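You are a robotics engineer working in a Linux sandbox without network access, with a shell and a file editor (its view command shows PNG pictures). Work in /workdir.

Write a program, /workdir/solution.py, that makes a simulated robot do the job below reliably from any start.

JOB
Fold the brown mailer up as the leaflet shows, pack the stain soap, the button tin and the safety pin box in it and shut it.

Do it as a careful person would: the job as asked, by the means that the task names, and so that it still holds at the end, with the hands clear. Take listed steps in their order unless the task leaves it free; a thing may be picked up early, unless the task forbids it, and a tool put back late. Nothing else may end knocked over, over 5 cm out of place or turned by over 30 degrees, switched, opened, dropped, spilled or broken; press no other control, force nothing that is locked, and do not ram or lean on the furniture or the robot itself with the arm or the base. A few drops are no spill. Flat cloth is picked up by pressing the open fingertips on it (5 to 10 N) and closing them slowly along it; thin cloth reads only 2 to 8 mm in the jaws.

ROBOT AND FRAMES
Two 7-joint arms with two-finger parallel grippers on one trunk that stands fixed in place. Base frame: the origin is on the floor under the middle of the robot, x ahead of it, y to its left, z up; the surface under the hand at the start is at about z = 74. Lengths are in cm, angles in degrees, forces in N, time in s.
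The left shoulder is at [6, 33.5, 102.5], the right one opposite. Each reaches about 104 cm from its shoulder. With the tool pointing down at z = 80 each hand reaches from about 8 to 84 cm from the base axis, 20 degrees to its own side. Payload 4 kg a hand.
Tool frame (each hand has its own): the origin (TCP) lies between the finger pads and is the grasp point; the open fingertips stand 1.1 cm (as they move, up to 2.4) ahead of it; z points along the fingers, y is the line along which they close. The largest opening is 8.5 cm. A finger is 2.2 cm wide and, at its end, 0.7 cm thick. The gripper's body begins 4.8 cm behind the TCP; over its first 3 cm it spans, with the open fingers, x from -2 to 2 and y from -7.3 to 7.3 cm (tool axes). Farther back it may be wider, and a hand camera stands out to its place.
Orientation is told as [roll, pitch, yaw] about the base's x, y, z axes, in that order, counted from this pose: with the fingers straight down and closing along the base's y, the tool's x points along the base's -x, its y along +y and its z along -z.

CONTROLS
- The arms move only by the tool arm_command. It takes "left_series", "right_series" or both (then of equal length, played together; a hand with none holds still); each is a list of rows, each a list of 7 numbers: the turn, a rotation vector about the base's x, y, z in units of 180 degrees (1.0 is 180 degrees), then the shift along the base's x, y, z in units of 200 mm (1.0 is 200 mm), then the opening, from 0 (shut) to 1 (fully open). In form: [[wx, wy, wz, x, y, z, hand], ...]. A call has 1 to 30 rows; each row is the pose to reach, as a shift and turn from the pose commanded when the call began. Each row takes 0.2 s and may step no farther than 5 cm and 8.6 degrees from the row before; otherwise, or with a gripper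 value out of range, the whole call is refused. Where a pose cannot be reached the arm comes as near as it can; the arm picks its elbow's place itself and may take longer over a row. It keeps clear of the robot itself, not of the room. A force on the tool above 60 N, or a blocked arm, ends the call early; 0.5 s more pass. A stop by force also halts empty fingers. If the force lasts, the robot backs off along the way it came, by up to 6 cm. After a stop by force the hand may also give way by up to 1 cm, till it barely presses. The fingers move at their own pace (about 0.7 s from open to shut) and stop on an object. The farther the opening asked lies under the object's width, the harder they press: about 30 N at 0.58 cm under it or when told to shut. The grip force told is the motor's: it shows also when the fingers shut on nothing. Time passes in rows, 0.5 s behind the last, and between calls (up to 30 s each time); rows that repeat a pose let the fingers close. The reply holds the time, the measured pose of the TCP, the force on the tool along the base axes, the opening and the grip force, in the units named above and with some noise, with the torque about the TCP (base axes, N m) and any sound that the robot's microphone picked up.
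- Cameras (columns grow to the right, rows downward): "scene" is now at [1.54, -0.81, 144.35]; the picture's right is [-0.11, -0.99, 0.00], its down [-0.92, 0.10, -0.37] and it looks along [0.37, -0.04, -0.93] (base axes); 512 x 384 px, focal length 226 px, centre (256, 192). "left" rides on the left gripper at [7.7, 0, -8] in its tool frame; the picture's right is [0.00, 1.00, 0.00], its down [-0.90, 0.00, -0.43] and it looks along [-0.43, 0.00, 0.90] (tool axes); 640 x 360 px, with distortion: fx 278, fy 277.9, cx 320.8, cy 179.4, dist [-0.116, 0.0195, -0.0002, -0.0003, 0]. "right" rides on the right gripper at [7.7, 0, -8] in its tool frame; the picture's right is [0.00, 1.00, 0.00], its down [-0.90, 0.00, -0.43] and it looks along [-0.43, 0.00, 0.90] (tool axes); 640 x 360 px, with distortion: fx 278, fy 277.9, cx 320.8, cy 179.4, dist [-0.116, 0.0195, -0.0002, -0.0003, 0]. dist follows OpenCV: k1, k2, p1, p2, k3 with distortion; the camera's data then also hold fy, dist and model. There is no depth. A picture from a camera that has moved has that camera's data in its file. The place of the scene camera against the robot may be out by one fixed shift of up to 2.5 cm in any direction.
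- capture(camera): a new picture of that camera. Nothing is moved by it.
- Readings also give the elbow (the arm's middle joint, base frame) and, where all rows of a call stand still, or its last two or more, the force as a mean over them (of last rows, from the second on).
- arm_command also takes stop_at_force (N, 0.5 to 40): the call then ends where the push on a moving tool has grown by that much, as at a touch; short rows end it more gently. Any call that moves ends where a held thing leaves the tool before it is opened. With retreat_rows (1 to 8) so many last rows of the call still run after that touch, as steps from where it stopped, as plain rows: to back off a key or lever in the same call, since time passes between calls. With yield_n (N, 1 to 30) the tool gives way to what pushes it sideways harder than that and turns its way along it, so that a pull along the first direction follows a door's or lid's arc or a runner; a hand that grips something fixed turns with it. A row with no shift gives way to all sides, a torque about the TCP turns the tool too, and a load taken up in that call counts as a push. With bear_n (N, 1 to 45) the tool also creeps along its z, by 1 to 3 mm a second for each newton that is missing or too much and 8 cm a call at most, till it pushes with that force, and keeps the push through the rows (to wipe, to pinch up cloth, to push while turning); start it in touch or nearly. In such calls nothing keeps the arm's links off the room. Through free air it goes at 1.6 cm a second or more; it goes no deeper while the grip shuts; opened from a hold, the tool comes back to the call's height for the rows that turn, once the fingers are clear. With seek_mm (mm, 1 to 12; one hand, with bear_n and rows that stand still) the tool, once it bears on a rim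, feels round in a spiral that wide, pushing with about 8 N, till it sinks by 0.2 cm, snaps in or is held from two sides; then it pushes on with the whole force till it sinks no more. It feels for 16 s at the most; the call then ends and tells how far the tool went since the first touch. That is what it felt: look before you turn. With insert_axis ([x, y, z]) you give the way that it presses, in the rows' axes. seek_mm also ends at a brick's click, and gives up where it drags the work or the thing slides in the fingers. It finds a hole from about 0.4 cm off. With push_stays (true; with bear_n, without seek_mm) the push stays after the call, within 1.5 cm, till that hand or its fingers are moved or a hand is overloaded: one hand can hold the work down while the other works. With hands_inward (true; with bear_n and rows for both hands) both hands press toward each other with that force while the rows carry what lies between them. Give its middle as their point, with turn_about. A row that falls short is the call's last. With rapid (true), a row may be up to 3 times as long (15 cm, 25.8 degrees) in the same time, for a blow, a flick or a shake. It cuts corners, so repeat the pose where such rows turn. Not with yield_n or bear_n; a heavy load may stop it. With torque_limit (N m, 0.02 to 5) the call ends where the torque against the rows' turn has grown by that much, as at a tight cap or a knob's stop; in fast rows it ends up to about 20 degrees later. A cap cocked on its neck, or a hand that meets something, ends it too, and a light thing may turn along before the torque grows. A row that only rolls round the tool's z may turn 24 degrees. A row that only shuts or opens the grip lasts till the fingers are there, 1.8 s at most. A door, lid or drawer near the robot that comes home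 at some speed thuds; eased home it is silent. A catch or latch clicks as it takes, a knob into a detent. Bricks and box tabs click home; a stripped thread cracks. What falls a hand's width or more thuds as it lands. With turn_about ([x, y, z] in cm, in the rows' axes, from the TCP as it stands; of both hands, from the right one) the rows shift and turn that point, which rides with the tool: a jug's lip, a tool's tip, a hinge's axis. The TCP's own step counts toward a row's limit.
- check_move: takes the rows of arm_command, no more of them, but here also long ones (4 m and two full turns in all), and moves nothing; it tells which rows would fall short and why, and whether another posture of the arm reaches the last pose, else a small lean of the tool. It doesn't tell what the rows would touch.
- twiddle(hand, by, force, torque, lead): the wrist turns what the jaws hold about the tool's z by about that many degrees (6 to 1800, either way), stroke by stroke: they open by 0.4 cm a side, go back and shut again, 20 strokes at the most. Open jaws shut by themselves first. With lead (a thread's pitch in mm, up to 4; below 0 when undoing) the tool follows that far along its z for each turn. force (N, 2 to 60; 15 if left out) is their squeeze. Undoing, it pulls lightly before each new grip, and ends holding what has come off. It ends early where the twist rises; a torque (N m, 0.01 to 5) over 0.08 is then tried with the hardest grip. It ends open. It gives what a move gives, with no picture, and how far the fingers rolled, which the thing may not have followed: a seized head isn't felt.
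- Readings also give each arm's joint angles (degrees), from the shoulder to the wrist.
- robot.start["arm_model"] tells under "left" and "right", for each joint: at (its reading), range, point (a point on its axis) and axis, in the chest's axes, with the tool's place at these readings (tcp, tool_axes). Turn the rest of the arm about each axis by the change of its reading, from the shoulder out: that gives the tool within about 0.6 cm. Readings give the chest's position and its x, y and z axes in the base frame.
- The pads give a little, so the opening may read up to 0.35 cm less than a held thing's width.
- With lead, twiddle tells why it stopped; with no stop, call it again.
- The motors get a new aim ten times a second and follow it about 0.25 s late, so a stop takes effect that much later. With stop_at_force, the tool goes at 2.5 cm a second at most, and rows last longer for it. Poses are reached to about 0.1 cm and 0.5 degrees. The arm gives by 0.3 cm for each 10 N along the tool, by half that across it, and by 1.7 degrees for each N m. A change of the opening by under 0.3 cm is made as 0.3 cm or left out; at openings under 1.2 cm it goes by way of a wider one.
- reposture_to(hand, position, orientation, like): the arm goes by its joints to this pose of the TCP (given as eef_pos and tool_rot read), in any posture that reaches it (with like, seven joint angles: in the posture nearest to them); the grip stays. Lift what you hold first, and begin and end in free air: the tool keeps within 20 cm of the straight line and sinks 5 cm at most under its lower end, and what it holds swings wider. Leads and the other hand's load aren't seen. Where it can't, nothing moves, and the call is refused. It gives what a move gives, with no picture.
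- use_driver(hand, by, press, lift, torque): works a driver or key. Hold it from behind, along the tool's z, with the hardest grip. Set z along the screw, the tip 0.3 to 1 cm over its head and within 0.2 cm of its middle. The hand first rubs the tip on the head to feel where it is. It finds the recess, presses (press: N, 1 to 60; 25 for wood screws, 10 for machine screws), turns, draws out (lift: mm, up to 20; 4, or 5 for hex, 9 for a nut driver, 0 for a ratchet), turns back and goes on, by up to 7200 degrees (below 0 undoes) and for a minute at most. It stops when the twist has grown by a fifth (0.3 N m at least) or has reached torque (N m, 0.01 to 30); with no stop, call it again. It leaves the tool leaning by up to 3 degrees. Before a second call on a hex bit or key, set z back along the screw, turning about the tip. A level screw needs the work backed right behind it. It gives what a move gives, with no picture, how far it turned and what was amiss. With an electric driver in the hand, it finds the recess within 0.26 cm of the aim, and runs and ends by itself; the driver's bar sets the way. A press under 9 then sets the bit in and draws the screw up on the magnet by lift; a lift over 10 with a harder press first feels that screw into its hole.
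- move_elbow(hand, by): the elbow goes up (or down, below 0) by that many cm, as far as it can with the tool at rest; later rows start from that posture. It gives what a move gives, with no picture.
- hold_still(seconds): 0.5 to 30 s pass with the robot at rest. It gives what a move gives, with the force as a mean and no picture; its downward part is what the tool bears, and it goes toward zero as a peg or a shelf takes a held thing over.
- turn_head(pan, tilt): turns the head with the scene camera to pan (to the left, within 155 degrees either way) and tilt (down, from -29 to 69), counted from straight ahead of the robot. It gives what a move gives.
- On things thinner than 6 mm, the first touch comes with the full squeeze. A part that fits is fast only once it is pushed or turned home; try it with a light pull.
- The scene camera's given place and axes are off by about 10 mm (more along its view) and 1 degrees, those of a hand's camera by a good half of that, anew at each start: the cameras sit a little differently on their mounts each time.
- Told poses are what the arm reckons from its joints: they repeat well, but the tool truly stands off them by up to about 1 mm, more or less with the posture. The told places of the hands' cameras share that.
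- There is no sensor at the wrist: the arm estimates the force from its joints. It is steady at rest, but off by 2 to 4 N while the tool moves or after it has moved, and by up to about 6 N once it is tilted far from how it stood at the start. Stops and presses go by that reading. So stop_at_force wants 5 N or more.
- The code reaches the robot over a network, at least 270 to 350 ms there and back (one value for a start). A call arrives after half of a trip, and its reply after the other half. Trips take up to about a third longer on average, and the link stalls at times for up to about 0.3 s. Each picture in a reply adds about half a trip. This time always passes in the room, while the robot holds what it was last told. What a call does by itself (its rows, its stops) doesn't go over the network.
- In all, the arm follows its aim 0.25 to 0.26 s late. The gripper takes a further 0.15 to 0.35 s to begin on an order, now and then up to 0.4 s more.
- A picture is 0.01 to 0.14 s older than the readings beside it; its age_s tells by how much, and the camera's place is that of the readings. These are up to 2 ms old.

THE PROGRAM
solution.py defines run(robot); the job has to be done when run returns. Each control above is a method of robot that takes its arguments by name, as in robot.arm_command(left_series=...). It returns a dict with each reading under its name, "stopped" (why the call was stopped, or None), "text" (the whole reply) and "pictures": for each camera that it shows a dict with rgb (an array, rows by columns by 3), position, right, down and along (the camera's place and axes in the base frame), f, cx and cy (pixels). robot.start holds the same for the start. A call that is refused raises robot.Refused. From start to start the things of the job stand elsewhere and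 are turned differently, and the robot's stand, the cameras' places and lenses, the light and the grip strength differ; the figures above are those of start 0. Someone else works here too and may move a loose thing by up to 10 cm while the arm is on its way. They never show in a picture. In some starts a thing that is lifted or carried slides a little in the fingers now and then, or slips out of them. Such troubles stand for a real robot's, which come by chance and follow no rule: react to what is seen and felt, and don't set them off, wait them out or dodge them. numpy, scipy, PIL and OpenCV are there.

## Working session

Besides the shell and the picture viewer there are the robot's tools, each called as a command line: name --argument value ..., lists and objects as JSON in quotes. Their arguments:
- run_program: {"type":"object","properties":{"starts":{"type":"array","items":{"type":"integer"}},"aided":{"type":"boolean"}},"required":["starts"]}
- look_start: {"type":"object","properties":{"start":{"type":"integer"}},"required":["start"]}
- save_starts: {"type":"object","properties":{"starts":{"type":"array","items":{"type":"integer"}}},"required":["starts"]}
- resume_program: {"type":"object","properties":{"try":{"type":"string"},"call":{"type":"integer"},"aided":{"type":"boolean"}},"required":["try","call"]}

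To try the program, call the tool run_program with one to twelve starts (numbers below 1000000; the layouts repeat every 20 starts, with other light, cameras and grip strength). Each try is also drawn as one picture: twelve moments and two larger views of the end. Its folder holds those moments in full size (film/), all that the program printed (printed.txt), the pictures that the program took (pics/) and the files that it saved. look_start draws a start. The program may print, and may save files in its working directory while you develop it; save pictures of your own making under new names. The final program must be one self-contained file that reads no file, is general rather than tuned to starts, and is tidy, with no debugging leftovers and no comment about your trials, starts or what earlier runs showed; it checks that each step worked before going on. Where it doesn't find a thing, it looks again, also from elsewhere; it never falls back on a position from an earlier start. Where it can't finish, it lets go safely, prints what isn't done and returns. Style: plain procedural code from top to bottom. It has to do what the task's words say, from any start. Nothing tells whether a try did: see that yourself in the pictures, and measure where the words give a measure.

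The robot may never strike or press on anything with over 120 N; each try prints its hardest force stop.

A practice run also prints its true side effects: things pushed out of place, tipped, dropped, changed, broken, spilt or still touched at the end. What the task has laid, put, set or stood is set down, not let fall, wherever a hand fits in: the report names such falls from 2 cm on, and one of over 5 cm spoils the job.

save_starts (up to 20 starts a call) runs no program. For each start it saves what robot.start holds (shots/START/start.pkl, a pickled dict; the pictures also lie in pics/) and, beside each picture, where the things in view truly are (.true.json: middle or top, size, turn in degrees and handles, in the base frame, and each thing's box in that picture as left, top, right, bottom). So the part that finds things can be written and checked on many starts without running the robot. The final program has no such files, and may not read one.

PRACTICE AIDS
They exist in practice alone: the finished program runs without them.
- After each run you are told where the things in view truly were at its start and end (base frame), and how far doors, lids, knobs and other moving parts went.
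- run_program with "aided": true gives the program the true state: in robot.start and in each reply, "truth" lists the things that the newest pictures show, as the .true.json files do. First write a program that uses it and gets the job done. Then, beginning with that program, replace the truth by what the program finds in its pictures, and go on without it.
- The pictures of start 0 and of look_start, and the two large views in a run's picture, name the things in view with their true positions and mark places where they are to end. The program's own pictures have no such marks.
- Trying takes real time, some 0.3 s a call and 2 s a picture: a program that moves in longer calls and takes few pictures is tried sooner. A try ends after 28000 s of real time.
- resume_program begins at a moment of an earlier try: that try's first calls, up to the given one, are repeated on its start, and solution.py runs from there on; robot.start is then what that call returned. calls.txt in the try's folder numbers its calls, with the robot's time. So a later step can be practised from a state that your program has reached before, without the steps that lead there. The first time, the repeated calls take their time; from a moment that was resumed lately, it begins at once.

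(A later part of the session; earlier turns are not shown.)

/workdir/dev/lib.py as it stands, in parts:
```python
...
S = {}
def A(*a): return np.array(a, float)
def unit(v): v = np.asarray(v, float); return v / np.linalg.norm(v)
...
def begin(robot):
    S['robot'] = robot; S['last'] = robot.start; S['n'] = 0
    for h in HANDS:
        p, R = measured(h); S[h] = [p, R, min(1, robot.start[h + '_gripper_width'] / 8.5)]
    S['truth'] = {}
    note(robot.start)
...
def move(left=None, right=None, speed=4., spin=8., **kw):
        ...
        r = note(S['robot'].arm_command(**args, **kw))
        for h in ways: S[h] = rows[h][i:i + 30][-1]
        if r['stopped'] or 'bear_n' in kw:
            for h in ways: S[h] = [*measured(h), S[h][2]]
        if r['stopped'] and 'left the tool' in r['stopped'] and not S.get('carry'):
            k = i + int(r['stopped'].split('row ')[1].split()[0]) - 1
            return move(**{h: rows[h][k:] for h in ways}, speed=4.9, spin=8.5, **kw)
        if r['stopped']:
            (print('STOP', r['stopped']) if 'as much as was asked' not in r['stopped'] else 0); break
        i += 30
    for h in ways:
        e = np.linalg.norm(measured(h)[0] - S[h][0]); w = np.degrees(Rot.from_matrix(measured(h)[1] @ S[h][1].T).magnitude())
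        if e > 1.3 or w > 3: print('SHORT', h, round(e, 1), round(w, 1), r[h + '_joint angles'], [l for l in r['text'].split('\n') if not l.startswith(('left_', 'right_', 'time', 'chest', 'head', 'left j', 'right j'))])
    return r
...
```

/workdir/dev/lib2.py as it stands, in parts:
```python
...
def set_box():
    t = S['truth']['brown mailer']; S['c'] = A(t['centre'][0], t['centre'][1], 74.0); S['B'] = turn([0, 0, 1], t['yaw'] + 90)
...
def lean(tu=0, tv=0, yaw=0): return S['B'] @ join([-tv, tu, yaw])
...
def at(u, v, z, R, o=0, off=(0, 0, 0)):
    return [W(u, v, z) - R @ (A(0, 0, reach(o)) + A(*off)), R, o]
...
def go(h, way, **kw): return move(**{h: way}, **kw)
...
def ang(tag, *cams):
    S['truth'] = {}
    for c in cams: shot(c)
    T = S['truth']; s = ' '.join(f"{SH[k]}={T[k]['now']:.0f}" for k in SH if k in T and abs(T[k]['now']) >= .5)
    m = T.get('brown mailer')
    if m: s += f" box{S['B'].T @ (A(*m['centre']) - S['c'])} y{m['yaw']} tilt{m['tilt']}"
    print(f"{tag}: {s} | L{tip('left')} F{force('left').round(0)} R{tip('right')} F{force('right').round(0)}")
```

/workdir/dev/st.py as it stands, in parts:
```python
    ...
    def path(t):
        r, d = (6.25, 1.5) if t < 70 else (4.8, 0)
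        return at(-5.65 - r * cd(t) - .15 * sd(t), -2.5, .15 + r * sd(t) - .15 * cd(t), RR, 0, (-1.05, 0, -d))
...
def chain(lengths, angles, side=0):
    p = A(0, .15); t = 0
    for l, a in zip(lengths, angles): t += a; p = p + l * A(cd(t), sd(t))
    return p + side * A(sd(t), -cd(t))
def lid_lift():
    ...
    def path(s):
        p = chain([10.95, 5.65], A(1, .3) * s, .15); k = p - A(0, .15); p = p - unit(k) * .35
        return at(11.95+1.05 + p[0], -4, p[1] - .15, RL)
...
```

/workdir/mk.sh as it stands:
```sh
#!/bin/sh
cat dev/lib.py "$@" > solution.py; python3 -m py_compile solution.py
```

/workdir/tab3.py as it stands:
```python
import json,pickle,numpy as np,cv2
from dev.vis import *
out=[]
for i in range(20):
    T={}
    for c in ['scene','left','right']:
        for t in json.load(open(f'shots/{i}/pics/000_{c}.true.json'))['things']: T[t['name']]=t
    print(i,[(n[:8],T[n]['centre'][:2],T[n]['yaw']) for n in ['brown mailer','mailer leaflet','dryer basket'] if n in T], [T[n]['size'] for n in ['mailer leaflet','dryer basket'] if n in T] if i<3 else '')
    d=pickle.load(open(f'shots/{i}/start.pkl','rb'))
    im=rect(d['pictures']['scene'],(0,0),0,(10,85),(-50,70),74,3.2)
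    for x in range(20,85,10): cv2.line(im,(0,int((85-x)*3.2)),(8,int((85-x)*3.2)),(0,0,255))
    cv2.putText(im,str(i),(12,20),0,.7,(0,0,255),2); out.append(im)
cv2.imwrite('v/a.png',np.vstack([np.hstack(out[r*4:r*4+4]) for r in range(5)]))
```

View /workdir/v/m.png

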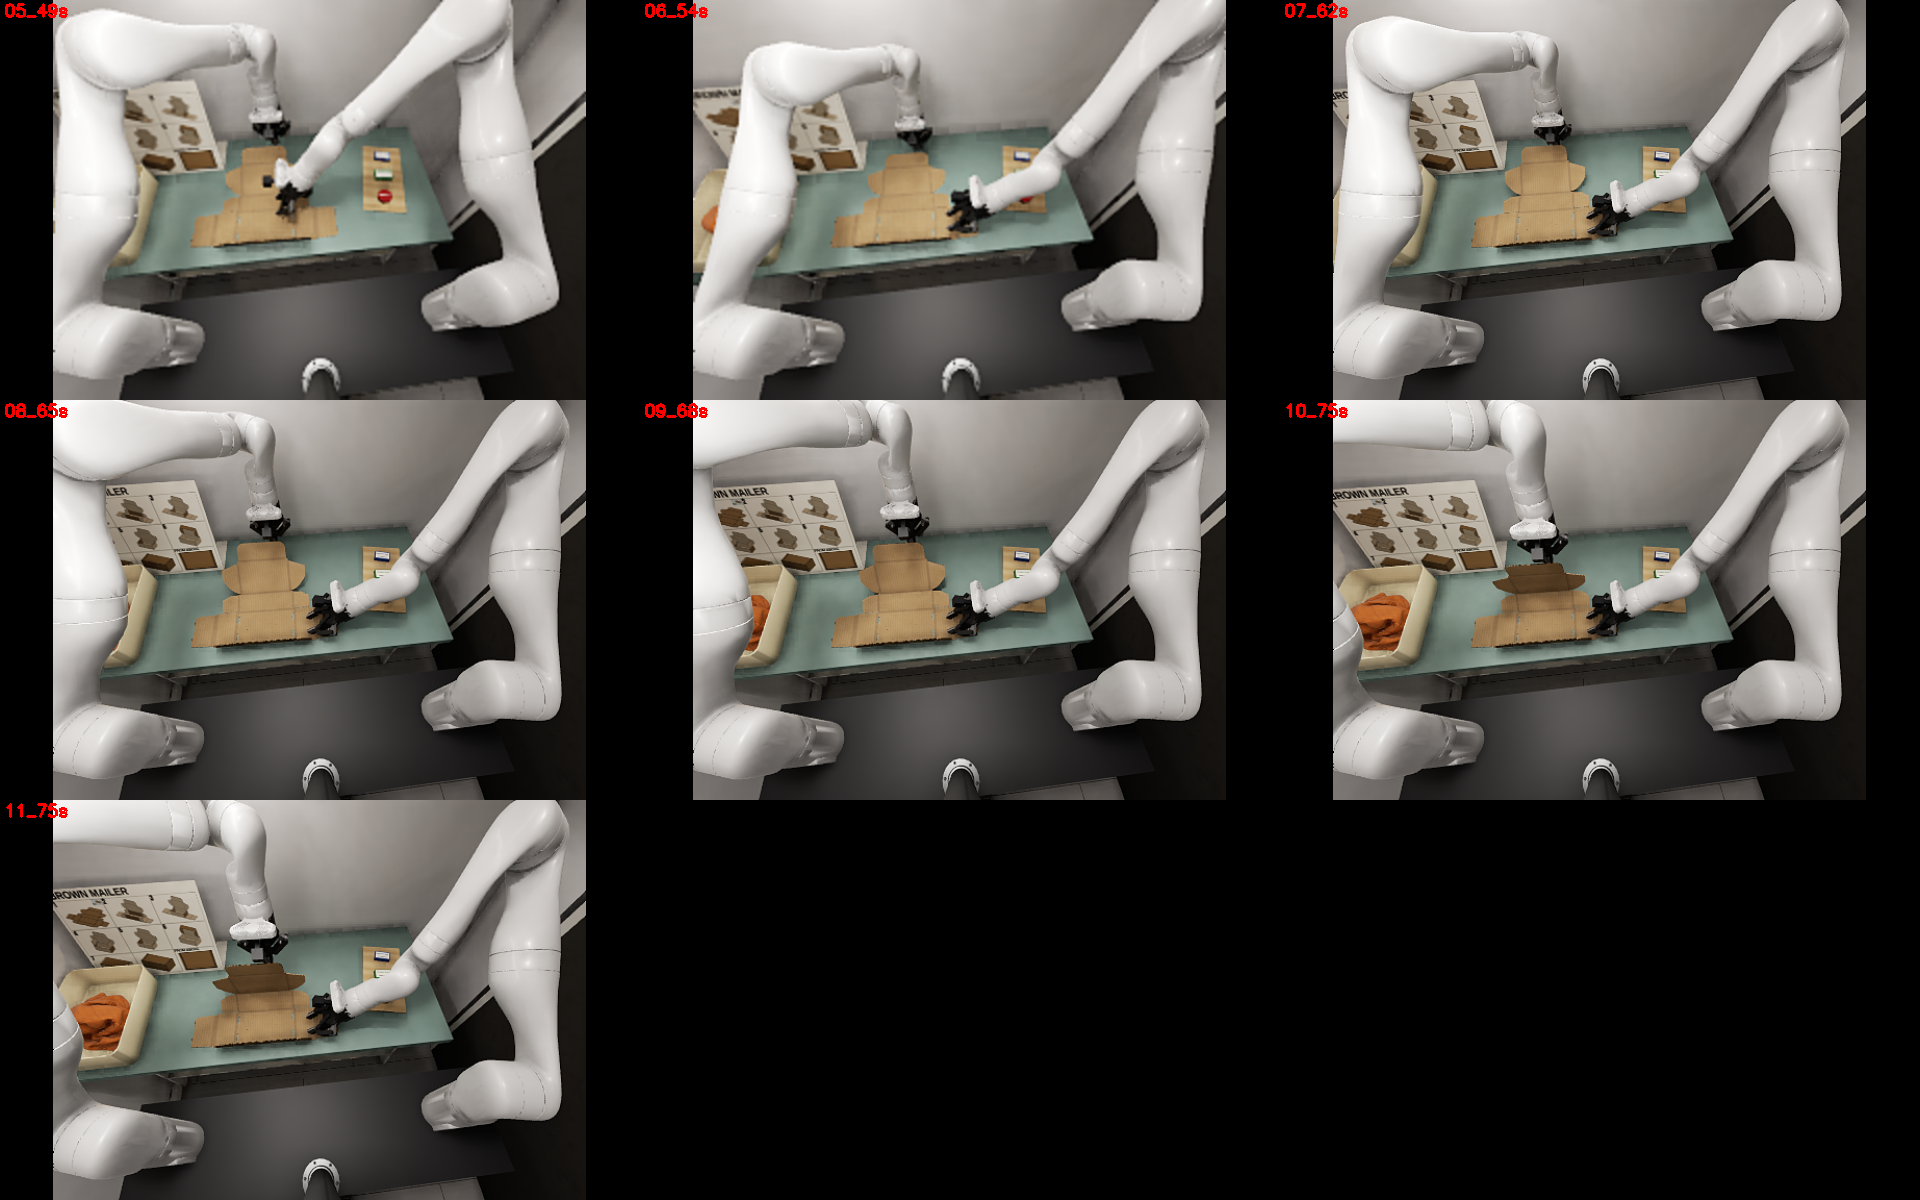

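```bash
cd /workdir && python3 tab3.py
```

```text
0 [('brown ma', [33.7, 11.9], -116.0)] []
1 [('brown ma', [36.4, 20.8], -105.0)] []
2 [('brown ma', [46.0, 11.9], -116.0)] []
3 [('brown ma', [34.6, 15.7], -92.0)] 
4 [('brown ma', [40.2, 17.8], -91.0)] 
5 [('brown ma', [37.0, 12.6], -113.0)] 
6 [('brown ma', [44.3, 23.7], -120.0)] 
7 [('brown ma', [38.9, 4.3], -113.0)] 
8 [('brown ma', [34.5, 20.9], -91.0)] 
9 [('brown ma', [39.8, 9.0], -106.0)] 
10 [('brown ma', [43.7, 26.6], -122.0)] 
11 [('brown ma', [46.3, 18.6], -64.0)] 
12 [('brown ma', [34.3, 19.8], -83.0)] 
13 [('brown ma', [43.2, 19.5], -83.0)] 
14 [('brown ma', [36.8, 29.0], -88.0)] 
15 [('brown ma', [37.6, 12.8], -92.0)] 
16 [('brown ma', [38.3, 17.8], -60.0)] 
17 [('brown ma', [37.0, 14.8], -112.0)] 
18 [('brown ma', [39.8, 20.8], -112.0)] 
19 [('brown ma', [30.4, 16.8], -97.0)] 
```

```bash
cd /workdir && cut -c1-110 runs/014_start15/calls.txt | sed -n 20,32p
cat >> dev/st.py <<'EOF'
def back_wall():
    RR = lean(0, -45, -90); V = -2
    go('right', [at(-1, -13.5, 1.5, RR, .5), at(-1, -13.5, 0, RR, .5)], speed=.5)
    RL = lean(0, 0, 180)
    go('left', [at(31, V, 5, lean(0,0,0)), at(31, V, 5, RL), at(31, V, 1, RL)])
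    go('left', [at(31, V, -.1, RL), at(29.6, V, -.1, RL)], speed=.5); ang('under', 'right')
    def edge(b):
        l = 30 * min(1, (b / 32) ** 1.5); R = lean(l, 0, 180)
        p = chain([6.3, 10.95, 5.65], A(b, 7 + .55 * b, 1 + .05 * b), .1)
        return at(5.65 + p[0], V, p[1], R, 0, (-1.15, 0, -(2.1 - .02 * b)))
    def face(b, l, r, tu, v):
        p = chain([6.3, r - 6.3], A(b, l), .15) if r > 6.3 else chain([r], [b], .15)
        return at(5.65 + p[0], v, p[1], lean(tu, 0, 180), 0, (-1.05, 0, 0))
    for b0 in range(0, 32, 16):
        go('left', [edge(b) for b in np.arange(b0, b0 + 16.1, 2)]); ang(f'b{b0+16}', 'right')
    K = A([34, 26, 21.3, 32, V], [38, 28, 17, 38, V], [44, 27, 13, 44, V], [52, 20, 9, 45, V], [60, 12, 5.3, 45, V], [90, 0, 5.2, 35, -5], [120, 0, 5.2, 25, -5], [146, 0, 5.2, 15, -5])
    for a, b in zip(K, K[1:]):
        go('left', [face(*(a + (b - a) * t)) for t in np.linspace(0, 1, 6)]); ang(f'{b}', 'right')
    go('left', [face(b, 0, 5.2, 25, -5) for b in range(140, 55, -10)]); ang('rel', 'right')
EOF
cat > dev/e7.py <<'EOF'
def run(robot):
    begin(robot); set_box()
    back_wall()
EOF
./mk.sh dev/lib2.py dev/st.py dev/e7.py
```

```text
20 51.9 s capture
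21 53.9 s arm_command
22 54.4 s capture
23 56.9 s arm_command
24 59.0 s arm_command
25 59.3 s capture
26 61.5 s arm_command
27 61.9 s capture
28 62.4 s capture
29 64.6 s arm_command
30 64.9 s capture
31 65.3 s capture
32 67.5 s arm_command
```

resume_program --try "014_start15" --call 22 --aided true

```text
start 15: the program ran to its end; ended at 95 s after 24 calls; force stops 0; side effects: kit box is still touched; picture: runs/015_start15/film.png
truly, at the start (base frame, cm): brown mailer middle [37.6, 12.8, 74.1], turned -92.0 degrees; stain soap middle [50.4, -28.5, 75.7], turned -97.0 degrees; brown mailer inside top [38.0, 12.8, 74.3], turned -92.0 degrees; button tin middle [41.5, -26.8, 75.7], turned -101.0 degrees; safety pin box middle [58.7, -30.2, 75.7], turned -106.0 degrees; brown mailer back wall middle [46.4, 12.6, 74.1], turned to -0.0 degrees (shut 90.0, open 0.0); brown mailer right back ear middle [46.0, 1.1, 74.1], turned to 0.0 degrees (shut 90.0, open 0.0); brown mailer right outer wall middle [37.3, 0.3, 74.1], turned to -0.0 degrees (shut 90.0, open 0.0); brown mailer lid middle [55.1, 12.4, 74.1], turned to -0.0 degrees (shut 90.0, open 0.0); brown mailer right lid wing middle [54.8, 1.8, 74.1], turned to 0.0 degrees (shut 90.0, open 0.0); goods board middle [50.4, -28.5, 74.4], turned -101.0 degrees; brown mailer right wall top middle [37.2, -3.2, 74.1], turned to 0.0 degrees (shut 90.0, open 0.0); brown mailer right inner wall middle [37.1, -6.6, 74.1], turned to 0.0 degrees (shut 90.0, open 0.0); brown mailer left back ear middle [46.6, 24.1, 74.1], turned to 0.0 degrees (shut 90.0, open 0.0); brown mailer front wall middle [28.8, 13.1, 74.1], turned to 0.0 degrees (shut 90.0, open 0.0); brown mailer right front ear middle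 [28.6, 1.6, 74.1], turned to -0.0 degrees (shut 90.0, open 0.0)
truly, at the end (base frame, cm): brown mailer middle [21.6, 10.1, 74.2], turned -71.0 degrees; stain soap middle [50.4, -28.5, 75.7], turned -97.0 degrees; brown mailer inside top [22.0, 10.3, 74.3], turned -71.0 degrees; button tin middle [41.5, -26.8, 75.7], turned -101.0 degrees; safety pin box middle [58.7, -30.2, 75.7], turned -106.0 degrees; brown mailer right back ear middle [33.6, 2.1, 74.8], turned to -1.5 degrees (shut 90.0, open 0.0); brown mailer right lid wing middle [40.0, 5.4, 79.4], turned to 3.3 degrees (shut 90.0, open 0.0); brown mailer right wall top middle [26.9, -5.0, 74.2], turned to 1.2 degrees (shut 90.0, open 0.0); brown mailer right outer wall middle [25.8, -1.7, 74.2], turned to -0.7 degrees (shut 90.0, open 0.0); brown mailer right inner wall middle [28.1, -8.2, 74.3], turned to 1.2 degrees (shut 90.0, open 0.0); brown mailer tuck flap middle [42.3, 17.4, 84.8], turned to -0.8 degrees (shut 90.0, open 0.0); brown mailer lid middle [36.6, 15.4, 79.2], turned to 31.3 degrees (shut 90.0, open 0.0); brown mailer right front ear middle [19.2, -2.9, 77.1], turned to -0.9 degrees (shut 90.0, open 0.0); brown mailer back wall middle [29.9, 13.0, 74.8], turned to 11.8 degrees (shut 90.0, open 0.0); brown mailer front wall middle [15.4, 8.0, 77.2], turned to 71.9 degrees (shut 90.0, open 0.0); brown mailer left lid wing middle [33.1, 25.3, 79.2], turned to 0.0 degrees (shut 90.0, open 0.0)
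truly, parts that move: brown mailer back wall turns from 90 (shut) to 0 (open) degrees: -0 at the start, -0 to 30.1 on the way, 11.8 at the end; brown mailer right back ear turns from 90 (shut) to 0 (open) degrees: 0 at the start, -2.7 to 0.1 on the way, -1.5 at the end; brown mailer right outer wall turns from 90 (shut) to 0 (open) degrees: -0 at the start, -7.8 to 2.1 on the way, -0.7 at the end; brown mailer lid turns from 90 (shut) to 0 (open) degrees: -0 at the start, -0 to 68.5 on the way, 31.3 at the end; brown mailer right lid wing turns from 90 (shut) to 0 (open) degrees: 0 at the start, 0 to 15.8 on the way, 3.3 at the end; brown mailer right wall top turns from 90 (shut) to 0 (open) degrees: 0 at the start, 0 to 2.9 on the way, 1.2 at the end; brown mailer right inner wall turns from 90 (shut) to 0 (open) degrees: 0 at the start, 0 to 2.5 on the way, 1.2 at the end; brown mailer left back ear turns from 90 (shut) to 0 (open) degrees: 0 at the start, 0 to 0 on the way, 0 at the end
SHORT left 1.2 5.0 [31.8, 58.5, 20.5, 63.5, -18.2, 56.6, -8.6] []
under: F=74 LID=7 T=1 Rfe=-1 Rt=1 box[-0.   0.1  0.2] y-92.0 tilt0 | L[29.62 -2.1   0.03] F[-0. -0.  2.] R[ -0.97 -13.39   1.03] F[-0. -1. 25.]
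b16: F=74 B=11 LID=21 T=3 Rfe=-1 Rt=1 box[-0.1  0.1  0.2] y-91.0 tilt0 | L[26.57 -2.01  8.89] F[ 2. -0. -1.] R[ -0.97 -13.39   1.03] F[-0. -2. 26.]
STOP stopped in row 8 (left hand): the arm was blocked (forearm on something outside); the commanded pose is now the measured one
b32: F=74 B=20 LID=31 T=5 Rfe=-1 Rt=1 box[-0.41  0.19  0.3 ] y-90.0 tilt1 | L[21.46 -2.2  13.21] F[ 2.  1. -0.] R[ -1.   -13.36   1.1 ] F[1. 1. 5.]
STOP stopped in row 2 (left hand): the arm was blocked (forearm on something outside); the commanded pose is now the measured one
[38. 28. 17. 38. -2.]: F=74 B=24 LID=33 T=4 Rfe=-1 Ro=1 Rt=1 box[-0.81  0.17  0.3 ] y-89.0 tilt1 | L[19.25 -2.3  14.55] F[ 2. -0.  0.] R[ -1.01 -13.3    1.17] F[2. 0. 2.]
STOP stopped in row 2 (left hand): the arm was blocked (forearm on something outside); the commanded pose is now the measured one
[44. 27. 13. 44. -2.]: F=74 B=28 LID=33 T=3 Rfe=-1 Ro=2 Rt=1 box[-2.5   0.01  0.6 ] y-84.0 tilt2 | L[16.02 -2.29 14.32] F[ 2. -1.  2.] R[ -0.95 -13.35   1.22] F[ 2. -0.  2.]
STOP stopped in row 2 (left hand): the arm was blocked (forearm on something outside); the commanded pose is now the measured one
[52. 20.  9. 45. -2.]: F=73 B=30 LID=32 T=2 Rfe=-1 Ro=2 Rt=1 box[-4.59 -0.46  0.6 ] y-79.0 tilt2 | L[13.26 -2.5  12.93] F[3. 1. 2.] R[ -0.95 -13.37   1.27] F[ 1. -1.  2.]
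[60.  12.   5.3 45.  -2. ]: F=72 B=20 LID=22 T=1 Rfe=-1 Rt=1 Rw=2 box[-8.44 -1.8   0.2 ] y-73.0 tilt1 | L[ 9.18 -2.01  3.93] F[2. 0. 1.] R[ -0.93 -13.39   1.25] F[ 2. -0.  0.]
[90.   0.   5.2 35.  -5. ]: F=72 B=26 LID=30 Rfe=-1 Rbe=-3 Rt=1 Rw=5 box[-9.33 -2.03  0.2 ] y-75.0 tilt1 | L[ 6.79 -4.97  4.8 ] F[ 4. -1.  2.] R[ -0.95 -13.39   1.25] F[ 2. -1.  1.]
[120.    0.    5.2  25.   -5. ]: F=72 B=26 LID=30 Rfe=-1 Rbe=-1 Rt=1 Ri=1 Rw=8 box[-13.51  -2.87   0.2 ] y-70.0 tilt1 | L[ 4.16 -4.99  4.28] F[ 3. -1. -0.] R[ -0.96 -13.39   1.25] F[2. 1. 1.]
[146.    0.    5.2  15.   -5. ]: F=72 B=5 LID=68 T=-4 Rfe=-1 Rbe=-2 Ro=-8 Rt=3 Ri=2 Rw=16 box[-14.1   -2.99   0.5 ] y-70.0 tilt3 | L[ 2.8  -5.38  3.35] F[ 9. -7.  6.] R[ -0.91 -13.36   1.26] F[3. 2. 2.]
rel: F=72 B=12 LID=31 T=-1 Rfe=-1 Rbe=-2 Ro=-1 Rt=1 Ri=1 Rw=3 box[-14.2  -3.2   0.2] y-71.0 tilt0 | L[ 9.32 -4.96  4.14] F[-0. -2.  2.] R[ -0.91 -13.37   1.23] F[ 3.  1. -0.]
```

```bash
cd /workdir && python3 - <<'EOF'
s=open('dev/st.py').read()
i=s.index('def back_wall')
s=s[:i]+'''def back_wall():
    RR = lean(0, -45, -90); V = -3
    go('right', [at(-1, -13.5, 1.5, RR, .5), at(-1, -13.5, 0, RR, .5)], speed=.5)
    RL = lean(0, 0, 0)
    go('left', [at(31, V, -.1, RL), at(29.5, V, -.1, RL)], speed=.5); ang('under', 'right')
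    def edge(b):
        l = 21 * min(1, (b / 36) ** 2); R = lean(l, 0, 0)
        p = chain([6.3, 10.95, 5.65], A(b, np.interp(b, [0, 12, 36], [9, 19, 26]), 2 + .05 * b), .1)
        return at(5.65 + p[0], V, p[1], R, 0, (1.15, 0, -2.2))
    def face(b, l, r, tu, v):
        p = chain([6.3, r - 6.3], A(b, l), .15) if r > 6.3 else chain([r], [b], .15)
        return at(5.65 + p[0], v, p[1], lean(tu, 0, 0), 0, (1.05, 0, 0))
    for b0 in range(0, 36, 12):
        go('left', [edge(b) for b in np.arange(b0, b0 + 12.1, 2)]); ang(f'b{b0+12}', 'right')
    K = A([38, 30, 20.5, 22, V], [44, 34, 17, 27, V], [53, 36, 13, 33, V], [64, 30, 9, 37, V], [74, 18, 5.3, 38, V], [90, 0, 5.2, 30, -5], [120, 0, 5.2, 20, -5], [146, 0, 5.2, 10, -5])
    for a, b in zip(K, K[1:]):
        go('left', [face(*(a + (b - a) * t)) for t in np.linspace(0, 1, 6)]); ang(f'{b}', 'right')
    go('left', [face(b, 0, 5.2, np.interp(b, [60, 140], [38, 10]), -5) for b in range(140, 55, -10)]); ang('rel', 'right')
'''
open('dev/st.py','w').write(s)
s=open('dev/lib.py').read()
s=s.replace("            (print('STOP', r['stopped']) if 'as much as was asked' not in r['stopped'] else 0); break","            if 'as much as was asked' not in r['stopped']: print('STOP', r['stopped']); raise Halt()\n            break")
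s=s.replace("def A(*a)","class Halt(Exception): pass\ndef A(*a)")
s+='''def run(robot):
    begin(robot)
    try: main(robot)
    except Halt: pass
'''
open('dev/lib.py','w').write(s)
EOF
cat > dev/e7.py <<'EOF'
def main(robot):
    set_box()
    back_wall()
EOF
./mk.sh dev/lib2.py dev/st.py dev/e7.py
```

```text
(no output)
```

resume_program --try "014_start15" --call 22 --aided true

```text
start 15: the program ran to its end; ended at 89 s after 25 calls; force stops 0; side effects: kit box lid is still touched; kit box right side is still touched; picture: runs/016_start15/film.png
truly, at the start (base frame, cm): brown mailer middle [37.6, 12.8, 74.1], turned -92.0 degrees; stain soap middle [50.4, -28.5, 75.7], turned -97.0 degrees; brown mailer inside top [38.0, 12.8, 74.3], turned -92.0 degrees; button tin middle [41.5, -26.8, 75.7], turned -101.0 degrees; safety pin box middle [58.7, -30.2, 75.7], turned -106.0 degrees; brown mailer back wall middle [46.4, 12.6, 74.1], turned to -0.0 degrees (shut 90.0, open 0.0); brown mailer right back ear middle [46.0, 1.1, 74.1], turned to 0.0 degrees (shut 90.0, open 0.0); brown mailer right outer wall middle [37.3, 0.3, 74.1], turned to -0.0 degrees (shut 90.0, open 0.0); brown mailer lid middle [55.1, 12.4, 74.1], turned to -0.0 degrees (shut 90.0, open 0.0); brown mailer right lid wing middle [54.8, 1.8, 74.1], turned to 0.0 degrees (shut 90.0, open 0.0); goods board middle [50.4, -28.5, 74.4], turned -101.0 degrees; brown mailer right wall top middle [37.2, -3.2, 74.1], turned to 0.0 degrees (shut 90.0, open 0.0); brown mailer right inner wall middle [37.1, -6.6, 74.1], turned to 0.0 degrees (shut 90.0, open 0.0); brown mailer left back ear middle [46.6, 24.1, 74.1], turned to 0.0 degrees (shut 90.0, open 0.0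); brown mailer front wall middle [28.8, 13.1, 74.1], turned to 0.0 degrees (shut 90.0, open 0.0); brown mailer right front ear middle [28.6, 1.6, 74.1], turned to -0.0 degrees (shut 90.0, open 0.0)
truly, at the end (base frame, cm): brown mailer middle [35.8, 12.9, 74.1], turned -91.0 degrees; stain soap middle [50.4, -28.5, 75.7], turned -97.0 degrees; brown mailer inside top [36.2, 12.9, 74.3], turned -91.0 degrees; safety pin box middle [58.7, -30.2, 75.7], turned -106.0 degrees; brown mailer right wall top middle [35.4, -3.1, 74.1], turned to 1.1 degrees (shut 90.0, open 0.0); brown mailer right outer wall middle [35.5, 0.4, 74.1], turned to -0.1 degrees (shut 90.0, open 0.0); brown mailer right inner wall middle [35.3, -6.5, 74.2], turned to 0.0 degrees (shut 90.0, open 0.0); brown mailer lid middle [43.2, 12.7, 79.3], turned to 125.5 degrees (shut 90.0, open 0.0); brown mailer right lid wing middle [42.9, 2.2, 79.4], turned to -1.3 degrees (shut 90.0, open 0.0); brown mailer right front ear middle [28.2, 1.6, 76.7], turned to -0.9 degrees (shut 90.0, open 0.0); brown mailer back wall middle [44.5, 12.7, 75.0], turned to 16.5 degrees (shut 90.0, open 0.0); brown mailer right back ear middle [44.1, 1.2, 75.0], turned to 0.1 degrees (shut 90.0, open 0.0); brown mailer tuck flap middle [36.7, 12.9, 84.5], turned to -1.1 degrees (shut 90.0, open 0.0); brown mailer left lid wing middle [43.4, 23.2, 79.4], turned to -1.2 degrees (shut 90.0, open 0.0); brown mailer front wall middle [28.5, 13.0, 76.8], turned to 57.7 degrees (shut 90.0, open 0.0); brown mailer left back ear middle [44.6, 24.2, 75.0], turned to 0.0 degrees (shut 90.0, open 0.0)
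truly, parts that move: brown mailer back wall turns from 90 (shut) to 0 (open) degrees: -0 at the start, -0 to 54.5 on the way, 16.5 at the end; brown mailer right back ear turns from 90 (shut) to 0 (open) degrees: 0 at the start, 0 to 0.1 on the way, 0.1 at the end; brown mailer right outer wall turns from 90 (shut) to 0 (open) degrees: -0 at the start, -0.1 to -0 on the way, -0.1 at the end; brown mailer lid turns from 90 (shut) to 0 (open) degrees: -0 at the start, -0 to 140.2 on the way, 125.5 at the end; brown mailer right lid wing turns from 90 (shut) to 0 (open) degrees: 0 at the start, -10.6 to 0 on the way, -1.3 at the end; brown mailer right wall top turns from 90 (shut) to 0 (open) degrees: 0 at the start, 0 to 1.1 on the way, 1.1 at the end; brown mailer right inner wall turns from 90 (shut) to 0 (open) degrees: 0 at the start, 0 to 0.1 on the way, 0 at the end; brown mailer left back ear turns from 90 (shut) to 0 (open) degrees: 0 at the start, 0 to 0 on the way, 0 at the end
under: F=74 LID=7 T=1 Rfe=-1 Rt=1 box[-0.   0.1  0.2] y-92.0 tilt0 | L[29.57 -3.06  0.02] F[ 3. -1.  2.] R[ -1.   -13.4    1.03] F[ 0. -2. 26.]
b12: F=74 B=10 LID=21 T=3 Rfe=-1 Rt=1 box[-0.1  0.1  0.2] y-91.0 tilt0 | L[27.01 -3.06  7.99] F[ 3. -2. -0.] R[ -1.01 -13.4    1.03] F[ 0. -2. 26.]
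b24: F=74 B=20 LID=27 T=5 Rfe=-1 Rt=1 box[-0.1  0.1  0.2] y-91.0 tilt0 | L[23.49 -3.08 12.67] F[ 1. -0. -0.] R[ -1.01 -13.39   1.03] F[ 0. -2. 26.]
b36: F=74 B=31 LID=33 T=5 Rfe=-1 Rt=1 box[-0.1  0.1  0.2] y-91.0 tilt0 | L[18.62 -3.06 16.23] F[3. 1. 0.] R[ -1.01 -13.39   1.03] F[-0. -2. 26.]
[44. 34. 17. 27. -3.]: F=74 B=42 LID=37 T=2 Rfe=-1 Rt=1 box[-0.1  0.1  0.2] y-91.0 tilt0 | L[13.55 -3.05 14.57] F[4. 0. 2.] R[ -1.02 -13.39   1.03] F[ 0. -2. 26.]
[53. 36. 13. 33. -3.]: F=74 B=11 LID=91 T=2 Rfe=-1 Rt=1 box[-0.1  0.1  0.1] y-91.0 tilt0 | L[10.61 -3.08 11.48] F[ 2. -0.  8.] R[ -1.02 -13.39   1.03] F[ 0. -2. 26.]
[64. 30.  9. 37. -3.]: F=74 B=22 LID=96 T=1 Rfe=-1 Rt=1 box[-0.1  0.1  0.1] y-91.0 tilt0 | L[ 9.26 -3.08  7.98] F[ 2. -2.  4.] R[ -1.02 -13.39   1.03] F[ 1. -1. 25.]
[74.  18.   5.3 38.  -3. ]: F=74 B=16 LID=127 T=1 Rfe=-1 Rt=1 box[-0.1  0.1  0.1] y-91.0 tilt0 | L[ 8.16 -3.1   4.69] F[ 2. -1.  3.] R[ -1.02 -13.38   1.03] F[ 0. -1. 26.]
[90.   0.   5.2 30.  -5. ]: F=74 B=19 LID=133 T=1 Rfe=-1 Rt=1 box[-0.1  0.1  0.1] y-91.0 tilt0 | L[ 6.76 -5.01  4.97] F[4. 2. 4.] R[ -1.02 -13.38   1.03] F[ 0. -1. 26.]
[120.    0.    5.2  20.   -5. ]: F=74 B=43 LID=137 T=1 Lw=-4 Rfe=-1 Rt=1 Rw=-4 box[-0.1  0.1  0.1] y-91.0 tilt0 | L[ 4.57 -5.09  4.92] F[ 6.  2. 10.] R[ -1.03 -13.38   1.03] F[ 0. -1. 26.]
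SHORT left 1.4 1.4 [19.6, 40.4, -21.3, 102.5, 11.1, 46.7, 136.7] []
[146.    0.    5.2  10.   -5. ]: F=47 B=54 LID=140 T=-9 Lw=-10 Rfe=-1 Rt=1 Rw=-11 box[-0.1  0.1  0.1] y-91.0 tilt0 | L[ 3.07 -5.25  4.22] F[ 6. -1. 23.] R[ -1.03 -13.38   1.03] F[ 0. -1. 26.]
rel: F=58 B=16 LID=125 T=-1 Lw=-1 Rfe=-1 Rt=1 Rw=-1 box[-0.1  0.1  0.1] y-91.0 tilt0 | L[ 9.17 -5.08  4.1 ] F[1. 0. 5.] R[ -1.02 -13.38   1.02] F[-1. -2. 26.]
```

```bash
cd /workdir && python3 - <<'EOF'
s=open('dev/st.py').read()
i=s.index('    K = A([38, 30'); 
s=s[:i]+'''    K = A([38, 30, 20.5, 22], [44, 34, 17, 27], [53, 36, 13, 33], [64, 30, 9, 37], [74, 18, 5.3, 38])
    for a, b in zip(K, K[1:]):
        go('left', [face(*(a + (b - a) * (k + 1) / 4), (-7, 1)[k % 2]) for k in range(4)], speed=3); ang(f'{b}', 'right')
    K = A([74, 18, 5.3, 38, 1], [90, 0, 5.2, 30, -5], [120, 0, 5.2, 20, -5], [146, 0, 5.2, 10, -5])
    for a, b in zip(K, K[1:]):
        go('left', [face(*(a + (b - a) * t)) for t in np.linspace(0, 1, 6)]); ang(f'{b}', 'right')
    go('left', [face(b, 0, 5.2, np.interp(b, [60, 140], [38, 10]), -5) for b in range(140, 55, -10)]); ang('rel', 'right')
'''
open('dev/st.py','w').write(s)
EOF
./mk.sh dev/lib2.py dev/st.py dev/e7.py
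```

```text
(no output)
```

resume_program --try "014_start15" --call 22 --aided true

```text
start 15: the program ran to its end; ended at 94 s after 25 calls; force stops 0; side effects: kit box lid is still touched; kit box right side is still touched; picture: runs/017_start15/film.png
truly, at the start (base frame, cm): brown mailer middle [37.6, 12.8, 74.1], turned -92.0 degrees; stain soap middle [50.4, -28.5, 75.7], turned -97.0 degrees; brown mailer inside top [38.0, 12.8, 74.3], turned -92.0 degrees; button tin middle [41.5, -26.8, 75.7], turned -101.0 degrees; safety pin box middle [58.7, -30.2, 75.7], turned -106.0 degrees; brown mailer back wall middle [46.4, 12.6, 74.1], turned to -0.0 degrees (shut 90.0, open 0.0); brown mailer right back ear middle [46.0, 1.1, 74.1], turned to 0.0 degrees (shut 90.0, open 0.0); brown mailer right outer wall middle [37.3, 0.3, 74.1], turned to -0.0 degrees (shut 90.0, open 0.0); brown mailer lid middle [55.1, 12.4, 74.1], turned to -0.0 degrees (shut 90.0, open 0.0); brown mailer right lid wing middle [54.8, 1.8, 74.1], turned to 0.0 degrees (shut 90.0, open 0.0); goods board middle [50.4, -28.5, 74.4], turned -101.0 degrees; brown mailer right wall top middle [37.2, -3.2, 74.1], turned to 0.0 degrees (shut 90.0, open 0.0); brown mailer right inner wall middle [37.1, -6.6, 74.1], turned to 0.0 degrees (shut 90.0, open 0.0); brown mailer left back ear middle [46.6, 24.1, 74.1], turned to 0.0 degrees (shut 90.0, open 0.0); brown mailer front wall middle [28.8, 13.1, 74.1], turned to 0.0 degrees (shut 90.0, open 0.0); brown mailer right front ear middle [28.6, 1.6, 74.1], turned to -0.0 degrees (shut 90.0, open 0.0)
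truly, at the end (base frame, cm): brown mailer middle [35.6, 13.0, 74.1], turned -91.0 degrees; stain soap middle [50.4, -28.5, 75.7], turned -97.0 degrees; brown mailer inside top [36.0, 13.0, 74.3], turned -91.0 degrees; safety pin box middle [58.7, -30.2, 75.7], turned -106.0 degrees; brown mailer right wall top middle [35.4, -3.0, 74.1], turned to 1.1 degrees (shut 90.0, open 0.0); brown mailer right outer wall middle [35.5, 0.5, 74.1], turned to -0.1 degrees (shut 90.0, open 0.0); brown mailer right inner wall middle [35.4, -6.5, 74.2], turned to -0.0 degrees (shut 90.0, open 0.0); brown mailer right lid wing middle [42.9, 2.3, 79.5], turned to -1.3 degrees (shut 90.0, open 0.0); brown mailer lid middle [43.0, 12.9, 79.4], turned to 124.5 degrees (shut 90.0, open 0.0); brown mailer right front ear middle [28.2, 1.5, 76.7], turned to -0.8 degrees (shut 90.0, open 0.0); brown mailer back wall middle [44.3, 12.9, 75.1], turned to 17.1 degrees (shut 90.0, open 0.0); brown mailer right back ear middle [44.0, 1.4, 75.0], turned to 0.3 degrees (shut 90.0, open 0.0); brown mailer tuck flap middle [36.5, 12.9, 84.6], turned to -1.2 degrees (shut 90.0, open 0.0); brown mailer front wall middle [28.3, 13.0, 76.8], turned to 57.7 degrees (shut 90.0, open 0.0); brown mailer left lid wing middle [43.1, 23.4, 79.5], turned to -1.3 degrees (shut 90.0, open 0.0); brown mailer left back ear middle [44.3, 24.4, 75.0], turned to 0.0 degrees (shut 90.0, open 0.0)
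truly, parts that move: brown mailer back wall turns from 90 (shut) to 0 (open) degrees: -0 at the start, -0 to 54.3 on the way, 17.1 at the end; brown mailer right back ear turns from 90 (shut) to 0 (open) degrees: 0 at the start, 0 to 0.4 on the way, 0.3 at the end; brown mailer right outer wall turns from 90 (shut) to 0 (open) degrees: -0 at the start, -0.1 to 0.1 on the way, -0.1 at the end; brown mailer lid turns from 90 (shut) to 0 (open) degrees: -0 at the start, -0 to 140.3 on the way, 124.5 at the end; brown mailer right lid wing turns from 90 (shut) to 0 (open) degrees: 0 at the start, -10.6 to 0 on the way, -1.3 at the end; brown mailer right wall top turns from 90 (shut) to 0 (open) degrees: 0 at the start, 0 to 1.1 on the way, 1.1 at the end; brown mailer right inner wall turns from 90 (shut) to 0 (open) degrees: 0 at the start, 0 to 0 on the way, -0 at the end; brown mailer left back ear turns from 90 (shut) to 0 (open) degrees: 0 at the start, 0 to 0 on the way, 0 at the end
under: F=74 LID=7 T=1 Rfe=-1 Rt=1 box[-0.   0.1  0.2] y-92.0 tilt0 | L[29.56 -3.05  0.02] F[ 4. -1.  2.] R[ -0.94 -13.4    1.03] F[ 1. -1. 25.]
b12: F=74 B=10 LID=20 T=3 Rfe=-1 Rt=1 box[-0.1  0.1  0.2] y-91.0 tilt0 | L[27.04 -3.08  7.99] F[ 2. -1. -1.] R[ -0.95 -13.39   1.03] F[ 0. -1. 25.]
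b24: F=74 B=20 LID=27 T=4 Rfe=-1 Rt=1 box[-0.1  0.1  0.2] y-91.0 tilt0 | L[23.46 -3.07 12.62] F[ 1. -1. -0.] R[ -0.96 -13.39   1.03] F[ 0. -1. 26.]
b36: F=74 B=31 LID=33 T=5 Rfe=-1 Rt=1 box[-0.1  0.1  0.2] y-91.0 tilt0 | L[18.59 -3.08 16.25] F[4. 0. 0.] R[ -0.96 -13.39   1.03] F[ 0. -2. 26.]
[44. 34. 17. 27.]: F=74 B=43 LID=35 T=1 Rfe=-1 Rt=1 box[-0.1  0.1  0.1] y-91.0 tilt0 | L[13.6   0.89 14.64] F[ 2. -4.  4.] R[ -0.98 -13.38   1.03] F[ 1. -1. 25.]
[53. 36. 13. 33.]: F=74 B=35 LID=63 T=1 Rfe=-1 Rt=1 box[-0.1  0.1  0.2] y-91.0 tilt0 | L[10.62  0.94 11.35] F[ 2. -3.  0.] R[ -0.98 -13.37   1.03] F[ 0. -2. 26.]
[64. 30.  9. 37.]: F=74 B=40 LID=75 T=0 Rfe=-1 Rt=1 box[-0.1  0.1  0.2] y-91.0 tilt0 | L[9.27 0.91 8.03] F[ 3. -2.  3.] R[ -1.   -13.39   1.02] F[ 0. -2. 26.]
[74.  18.   5.3 38. ]: F=74 B=19 LID=124 Rfe=-1 Rt=1 box[-0.31  0.19  0.1 ] y-91.0 tilt0 | L[8.22 0.81 4.76] F[ 3. -2.  4.] R[ -1.02 -13.35   1.02] F[ 0. -1. 25.]
[90.   0.   5.2 30.  -5. ]: F=74 B=19 LID=132 Rfe=-1 Rt=1 box[-0.31  0.19  0.1 ] y-91.0 tilt0 | L[ 6.79 -5.01  4.95] F[3. 1. 3.] R[ -1.02 -13.35   1.02] F[ 0. -1. 26.]
[120.    0.    5.2  20.   -5. ]: F=74 B=44 LID=137 Lw=-4 Rfe=-1 Rt=1 Rw=-4 box[-0.31  0.19  0.1 ] y-91.0 tilt0 | L[ 4.51 -5.12  4.96] F[ 6.  1. 10.] R[ -1.02 -13.35   1.02] F[ 0. -1. 26.]
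SHORT left 1.4 1.4 [19.6, 40.3, -21.4, 102.5, 11.2, 46.6, 136.9] []
[146.    0.    5.2  10.   -5. ]: F=48 B=54 LID=140 T=-8 Lw=-10 Rfe=-1 Rt=1 Rw=-11 box[-0.31  0.19  0.1 ] y-91.0 tilt0 | L[ 3.11 -5.27  4.27] F[ 6.  0. 26.] R[ -1.02 -13.35   1.02] F[ 0. -1. 25.]
rel: F=58 B=17 LID=125 T=-1 Lw=-1 Rfe=-1 Rt=1 Rw=-1 box[-0.31  0.19  0.1 ] y-91.0 tilt0 | L[ 9.19 -5.09  4.05] F[ 1. -1.  4.] R[ -1.02 -13.35   1.02] F[-0. -1. 26.]
```

```bash
cd /workdir && python3 - <<'EOF'
s=open('dev/st.py').read()
i=s.index('def back_wall')
s=s[:i]+'''def back_wall():
    RR = lean(-28, 0, 0); V = 0
    go('right', [at(-1, -10, 10, lean(0, -30, -60), .6), at(.5, 0, 10, RR, .6), at(.5, 0, 2.5, RR, .6)])
    go('right', [at(.5, 0, -.3, RR, .6)], speed=.5)
    RL = lean(0, 0, 0)
    go('left', [at(31, V, -.1, RL), at(29.5, V, -.1, RL)], speed=.5); ang('under', 'right')
    def edge(b):
        l = np.interp(b, [0, 15, 36, 64], [0, 3, 15, 5]); R = lean(l, 0, 0)
        a = A(b, np.interp(b, [0, 12, 36, 64], [9, 19, 28, 60]), 2 + .05 * b); th = a.sum()
        back = np.interp(th + l, [80, 100], [2.2, 0])
        p = chain([6.3, 10.95, 5.65 - (2.2 - back)], a, .1)
        return at(5.65 + p[0], V, p[1], R, 0, (1.15, 0, -back))
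    for b0 in range(0, 64, 16):
        go('left', [edge(b) for b in np.arange(b0, b0 + 16.1, 2)]); ang(f'b{b0+16}', 'right')
    go('left', [edge(b) for b in range(60, 35, -4)] + [at(21, V, 17, RL), at(24, V, 20, RL)]); ang('rel', 'left', 'right')
    R1 = lean(5, 0, 180)
    go('left', [at(24, V, 20, R1), at(23.5, V, 5, R1)] + [at(u, V, z, lean(l, 0, 180)) for u, z, l in ((20, 4.5, 18), (17, 4, 25), (13.5, 3, 32))]); ang('in', 'right')
    def face(b):
        p = chain([5.2], [b], .15)
        return at(5.65 + p[0], V, p[1], lean(np.interp(b, [60, 140], [37, 20]), 0, 180), 0, (-1.05, 0, 0))
    for a, b in ((30, 60), (60, 90), (90, 120), (120, 145)):
        go('left', [face(t) for t in np.linspace(a, b, 6)]); ang(f'{b}', 'right')
    go('left', [face(b) for b in range(140, 55, -10)]+[at(14, V, 4, lean(32, 0, 180))]); ang('rel', 'right')
'''
open('dev/st.py','w').write(s)
EOF
./mk.sh dev/lib2.py dev/st.py dev/e7.py
```

```text
(no output)
```

resume_program --try "014_start15" --call 22 --aided true

```text
start 15: the program ran to its end; ended at 105 s after 28 calls; force stops 0; side effects: kit box front is still touched; kit box back is still touched; picture: runs/018_start15/film.png
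truly, at the start (base frame, cm): brown mailer middle [37.6, 12.8, 74.1], turned -92.0 degrees; stain soap middle [50.4, -28.5, 75.7], turned -97.0 degrees; brown mailer inside top [38.0, 12.8, 74.3], turned -92.0 degrees; button tin middle [41.5, -26.8, 75.7], turned -101.0 degrees; safety pin box middle [58.7, -30.2, 75.7], turned -106.0 degrees; brown mailer back wall middle [46.4, 12.6, 74.1], turned to -0.0 degrees (shut 90.0, open 0.0); brown mailer right back ear middle [46.0, 1.1, 74.1], turned to 0.0 degrees (shut 90.0, open 0.0); brown mailer right outer wall middle [37.3, 0.3, 74.1], turned to -0.0 degrees (shut 90.0, open 0.0); brown mailer lid middle [55.1, 12.4, 74.1], turned to -0.0 degrees (shut 90.0, open 0.0); brown mailer right lid wing middle [54.8, 1.8, 74.1], turned to 0.0 degrees (shut 90.0, open 0.0); goods board middle [50.4, -28.5, 74.4], turned -101.0 degrees; brown mailer right wall top middle [37.2, -3.2, 74.1], turned to 0.0 degrees (shut 90.0, open 0.0); brown mailer right inner wall middle [37.1, -6.6, 74.1], turned to 0.0 degrees (shut 90.0, open 0.0); brown mailer left back ear middle [46.6, 24.1, 74.1], turned to 0.0 degrees (shut 90.0, open 0.0); brown mailer front wall middle [28.8, 13.1, 74.1], turned to 0.0 degrees (shut 90.0, open 0.0); brown mailer right front ear middle [28.6, 1.6, 74.1], turned to -0.0 degrees (shut 90.0, open 0.0)
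truly, at the end (base frame, cm): brown mailer middle [25.6, 13.4, 75.0], turned -92.0 degrees; stain soap middle [50.4, -28.5, 75.7], turned -97.0 degrees; button tin middle [41.5, -26.8, 75.7], turned -101.0 degrees; safety pin box middle [58.7, -30.2, 75.7], turned -106.0 degrees; brown mailer back wall middle [34.3, 13.1, 74.1], turned to 8.8 degrees (shut 90.0, open 0.0); brown mailer tuck flap middle [47.9, 12.7, 83.1], turned to -2.9 degrees (shut 90.0, open 0.0); brown mailer lid middle [41.6, 12.9, 77.8], turned to 41.5 degrees (shut 90.0, open 0.0); brown mailer left back ear middle [34.5, 24.6, 74.2], turned to 0.3 degrees (shut 90.0, open 0.0); brown mailer right back ear middle [33.8, 1.6, 74.2], turned to 0.2 degrees (shut 90.0, open 0.0); brown mailer left lid wing middle [41.9, 23.4, 77.8], turned to 0.0 degrees (shut 90.0, open 0.0); brown mailer right lid wing middle [41.3, 2.4, 77.8], turned to 0.0 degrees (shut 90.0, open 0.0); brown mailer front wall middle [22.3, 13.5, 78.0], turned to 129.2 degrees (shut 90.0, open 0.0); brown mailer left outer wall middle [26.0, 25.9, 75.1], turned to 1.0 degrees (shut 90.0, open 0.0); brown mailer right outer wall middle [25.2, 0.9, 75.1], turned to 1.1 degrees (shut 90.0, open 0.0); brown mailer left front ear middle [22.6, 25.0, 77.9], turned to -1.0 degrees (shut 90.0, open 0.0); brown mailer right front ear middle [21.9, 2.0, 77.9], turned to -1.0 degrees (shut 90.0, open 0.0)
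truly, parts that move: brown mailer back wall turns from 90 (shut) to 0 (open) degrees: -0 at the start, -0 to 59.5 on the way, 8.8 at the end; brown mailer right back ear turns from 90 (shut) to 0 (open) degrees: 0 at the start, 0 to 0.2 on the way, 0.2 at the end; brown mailer right outer wall turns from 90 (shut) to 0 (open) degrees: -0 at the start, -0 to 1.1 on the way, 1.1 at the end; brown mailer lid turns from 90 (shut) to 0 (open) degrees: -0 at the start, -0 to 83.6 on the way, 41.5 at the end; brown mailer right lid wing turns from 90 (shut) to 0 (open) degrees: 0 at the start, 0 to 0 on the way, 0 at the end; brown mailer right wall top turns from 90 (shut) to 0 (open) degrees: 0 at the start, 0 to 0 on the way, -0 at the end; brown mailer right inner wall turns from 90 (shut) to 0 (open) degrees: 0 at the start, 0 to 0 on the way, -0 at the end; brown mailer left back ear turns from 90 (shut) to 0 (open) degrees: 0 at the start, 0 to 0.3 on the way, 0.3 at the end
under: F=74 LID=7 T=1 Lfe=-1 Rfe=-1 box[-0.   0.1  0.1] y-92.0 tilt0 | L[29.56 -0.04  0.03] F[2. 1. 1.] R[0.55 0.09 0.76] F[-1. -6. 18.]
b16: F=74 B=13 LID=23 T=4 Lfe=-1 Rfe=-1 box[-0.   0.1  0.1] y-92.0 tilt0 | L[26.   -0.02  9.65] F[ 4. -0. -1.] R[0.55 0.09 0.76] F[-1. -6. 18.]
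b32: F=74 B=26 LID=34 T=5 Lfe=-1 Rfe=-1 box[-0.   0.1  0.1] y-92.0 tilt0 | L[20.03 -0.09 15.48] F[ 2. -1. -0.] R[0.55 0.09 0.77] F[-1. -6. 18.]
b48: F=74 B=43 LID=48 T=5 Lfe=-1 Rfe=-1 box[-0.   0.1  0.1] y-92.0 tilt0 | L[10.95 -0.06 19.05] F[ 1. -2.  0.] R[0.56 0.1  0.77] F[-1. -6. 18.]
b64: F=74 B=60 LID=65 T=4 Lfe=-1 Rfe=-1 box[-0.   0.1  0.1] y-92.0 tilt0 | L[ 1.27 -0.05 17.56] F[2. 0. 0.] R[0.56 0.1  0.77] F[-1. -6. 18.]
rel: F=74 B=25 LID=30 T=1 Lfe=-1 Rfe=-1 box[-0.   0.1  0.1] y-92.0 tilt0 | L[23.95 -0.08 19.98] F[ 0. -1.  0.] R[0.56 0.12 0.77] F[-1. -6. 18.]
in: F=74 B=2 LID=69 T=-7 Lfe=-1 Rfe=-1 box[-0.1  0.1  0.1] y-91.0 tilt0 | L[14.22 -0.03  3.4 ] F[12. -2.  6.] R[0.5  0.19 0.77] F[-1. -4. 18.]
60: F=73 B=12 LID=58 T=-16 Lfe=-1 Rfe=-1 box[-3.92  0.46  0.1 ] y-92.0 tilt0 | L[10.3   0.03  4.38] F[18. -1.  6.] R[-0.    0.57  0.58] F[-4. -1. 12.]
90: F=92 B=18 LID=58 T=-15 Lfe=-1 Rfe=-1 box[-6.02  0.39  0.1 ] y-92.0 tilt0 | L[ 7.63 -0.    5.24] F[14. -0.  8.] R[0.13 0.42 0.41] F[-5. -1. 12.]
120: F=112 B=12 LID=72 T=-16 Lfe=-1 Rfe=-1 box[-8.42  0.41  0.3 ] y-92.0 tilt1 | L[ 5.15 -0.    4.69] F[14.  1.  4.] R[-0.08  0.45  0.24] F[-5.  1.  8.]
145: F=129 B=9 LID=84 T=-12 Lfe=-1 Lo=1 Rfe=-1 Ro=1 box[-10.31   0.24   1.  ] y-92.0 tilt9 | L[ 3.19 -0.02  3.62] F[10.  1. 15.] R[0.39 0.29 0.46] F[-3. -2. 12.]
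rel: F=129 B=9 LID=42 T=-3 Lfe=-1 Lo=1 Rfe=-1 Ro=1 box[-10.31   0.24   1.  ] y-92.0 tilt9 | L[13.97 -0.01  4.03] F[-1. -2.  0.] R[0.41 0.3  0.46] F[-2. -1. 11.]
```

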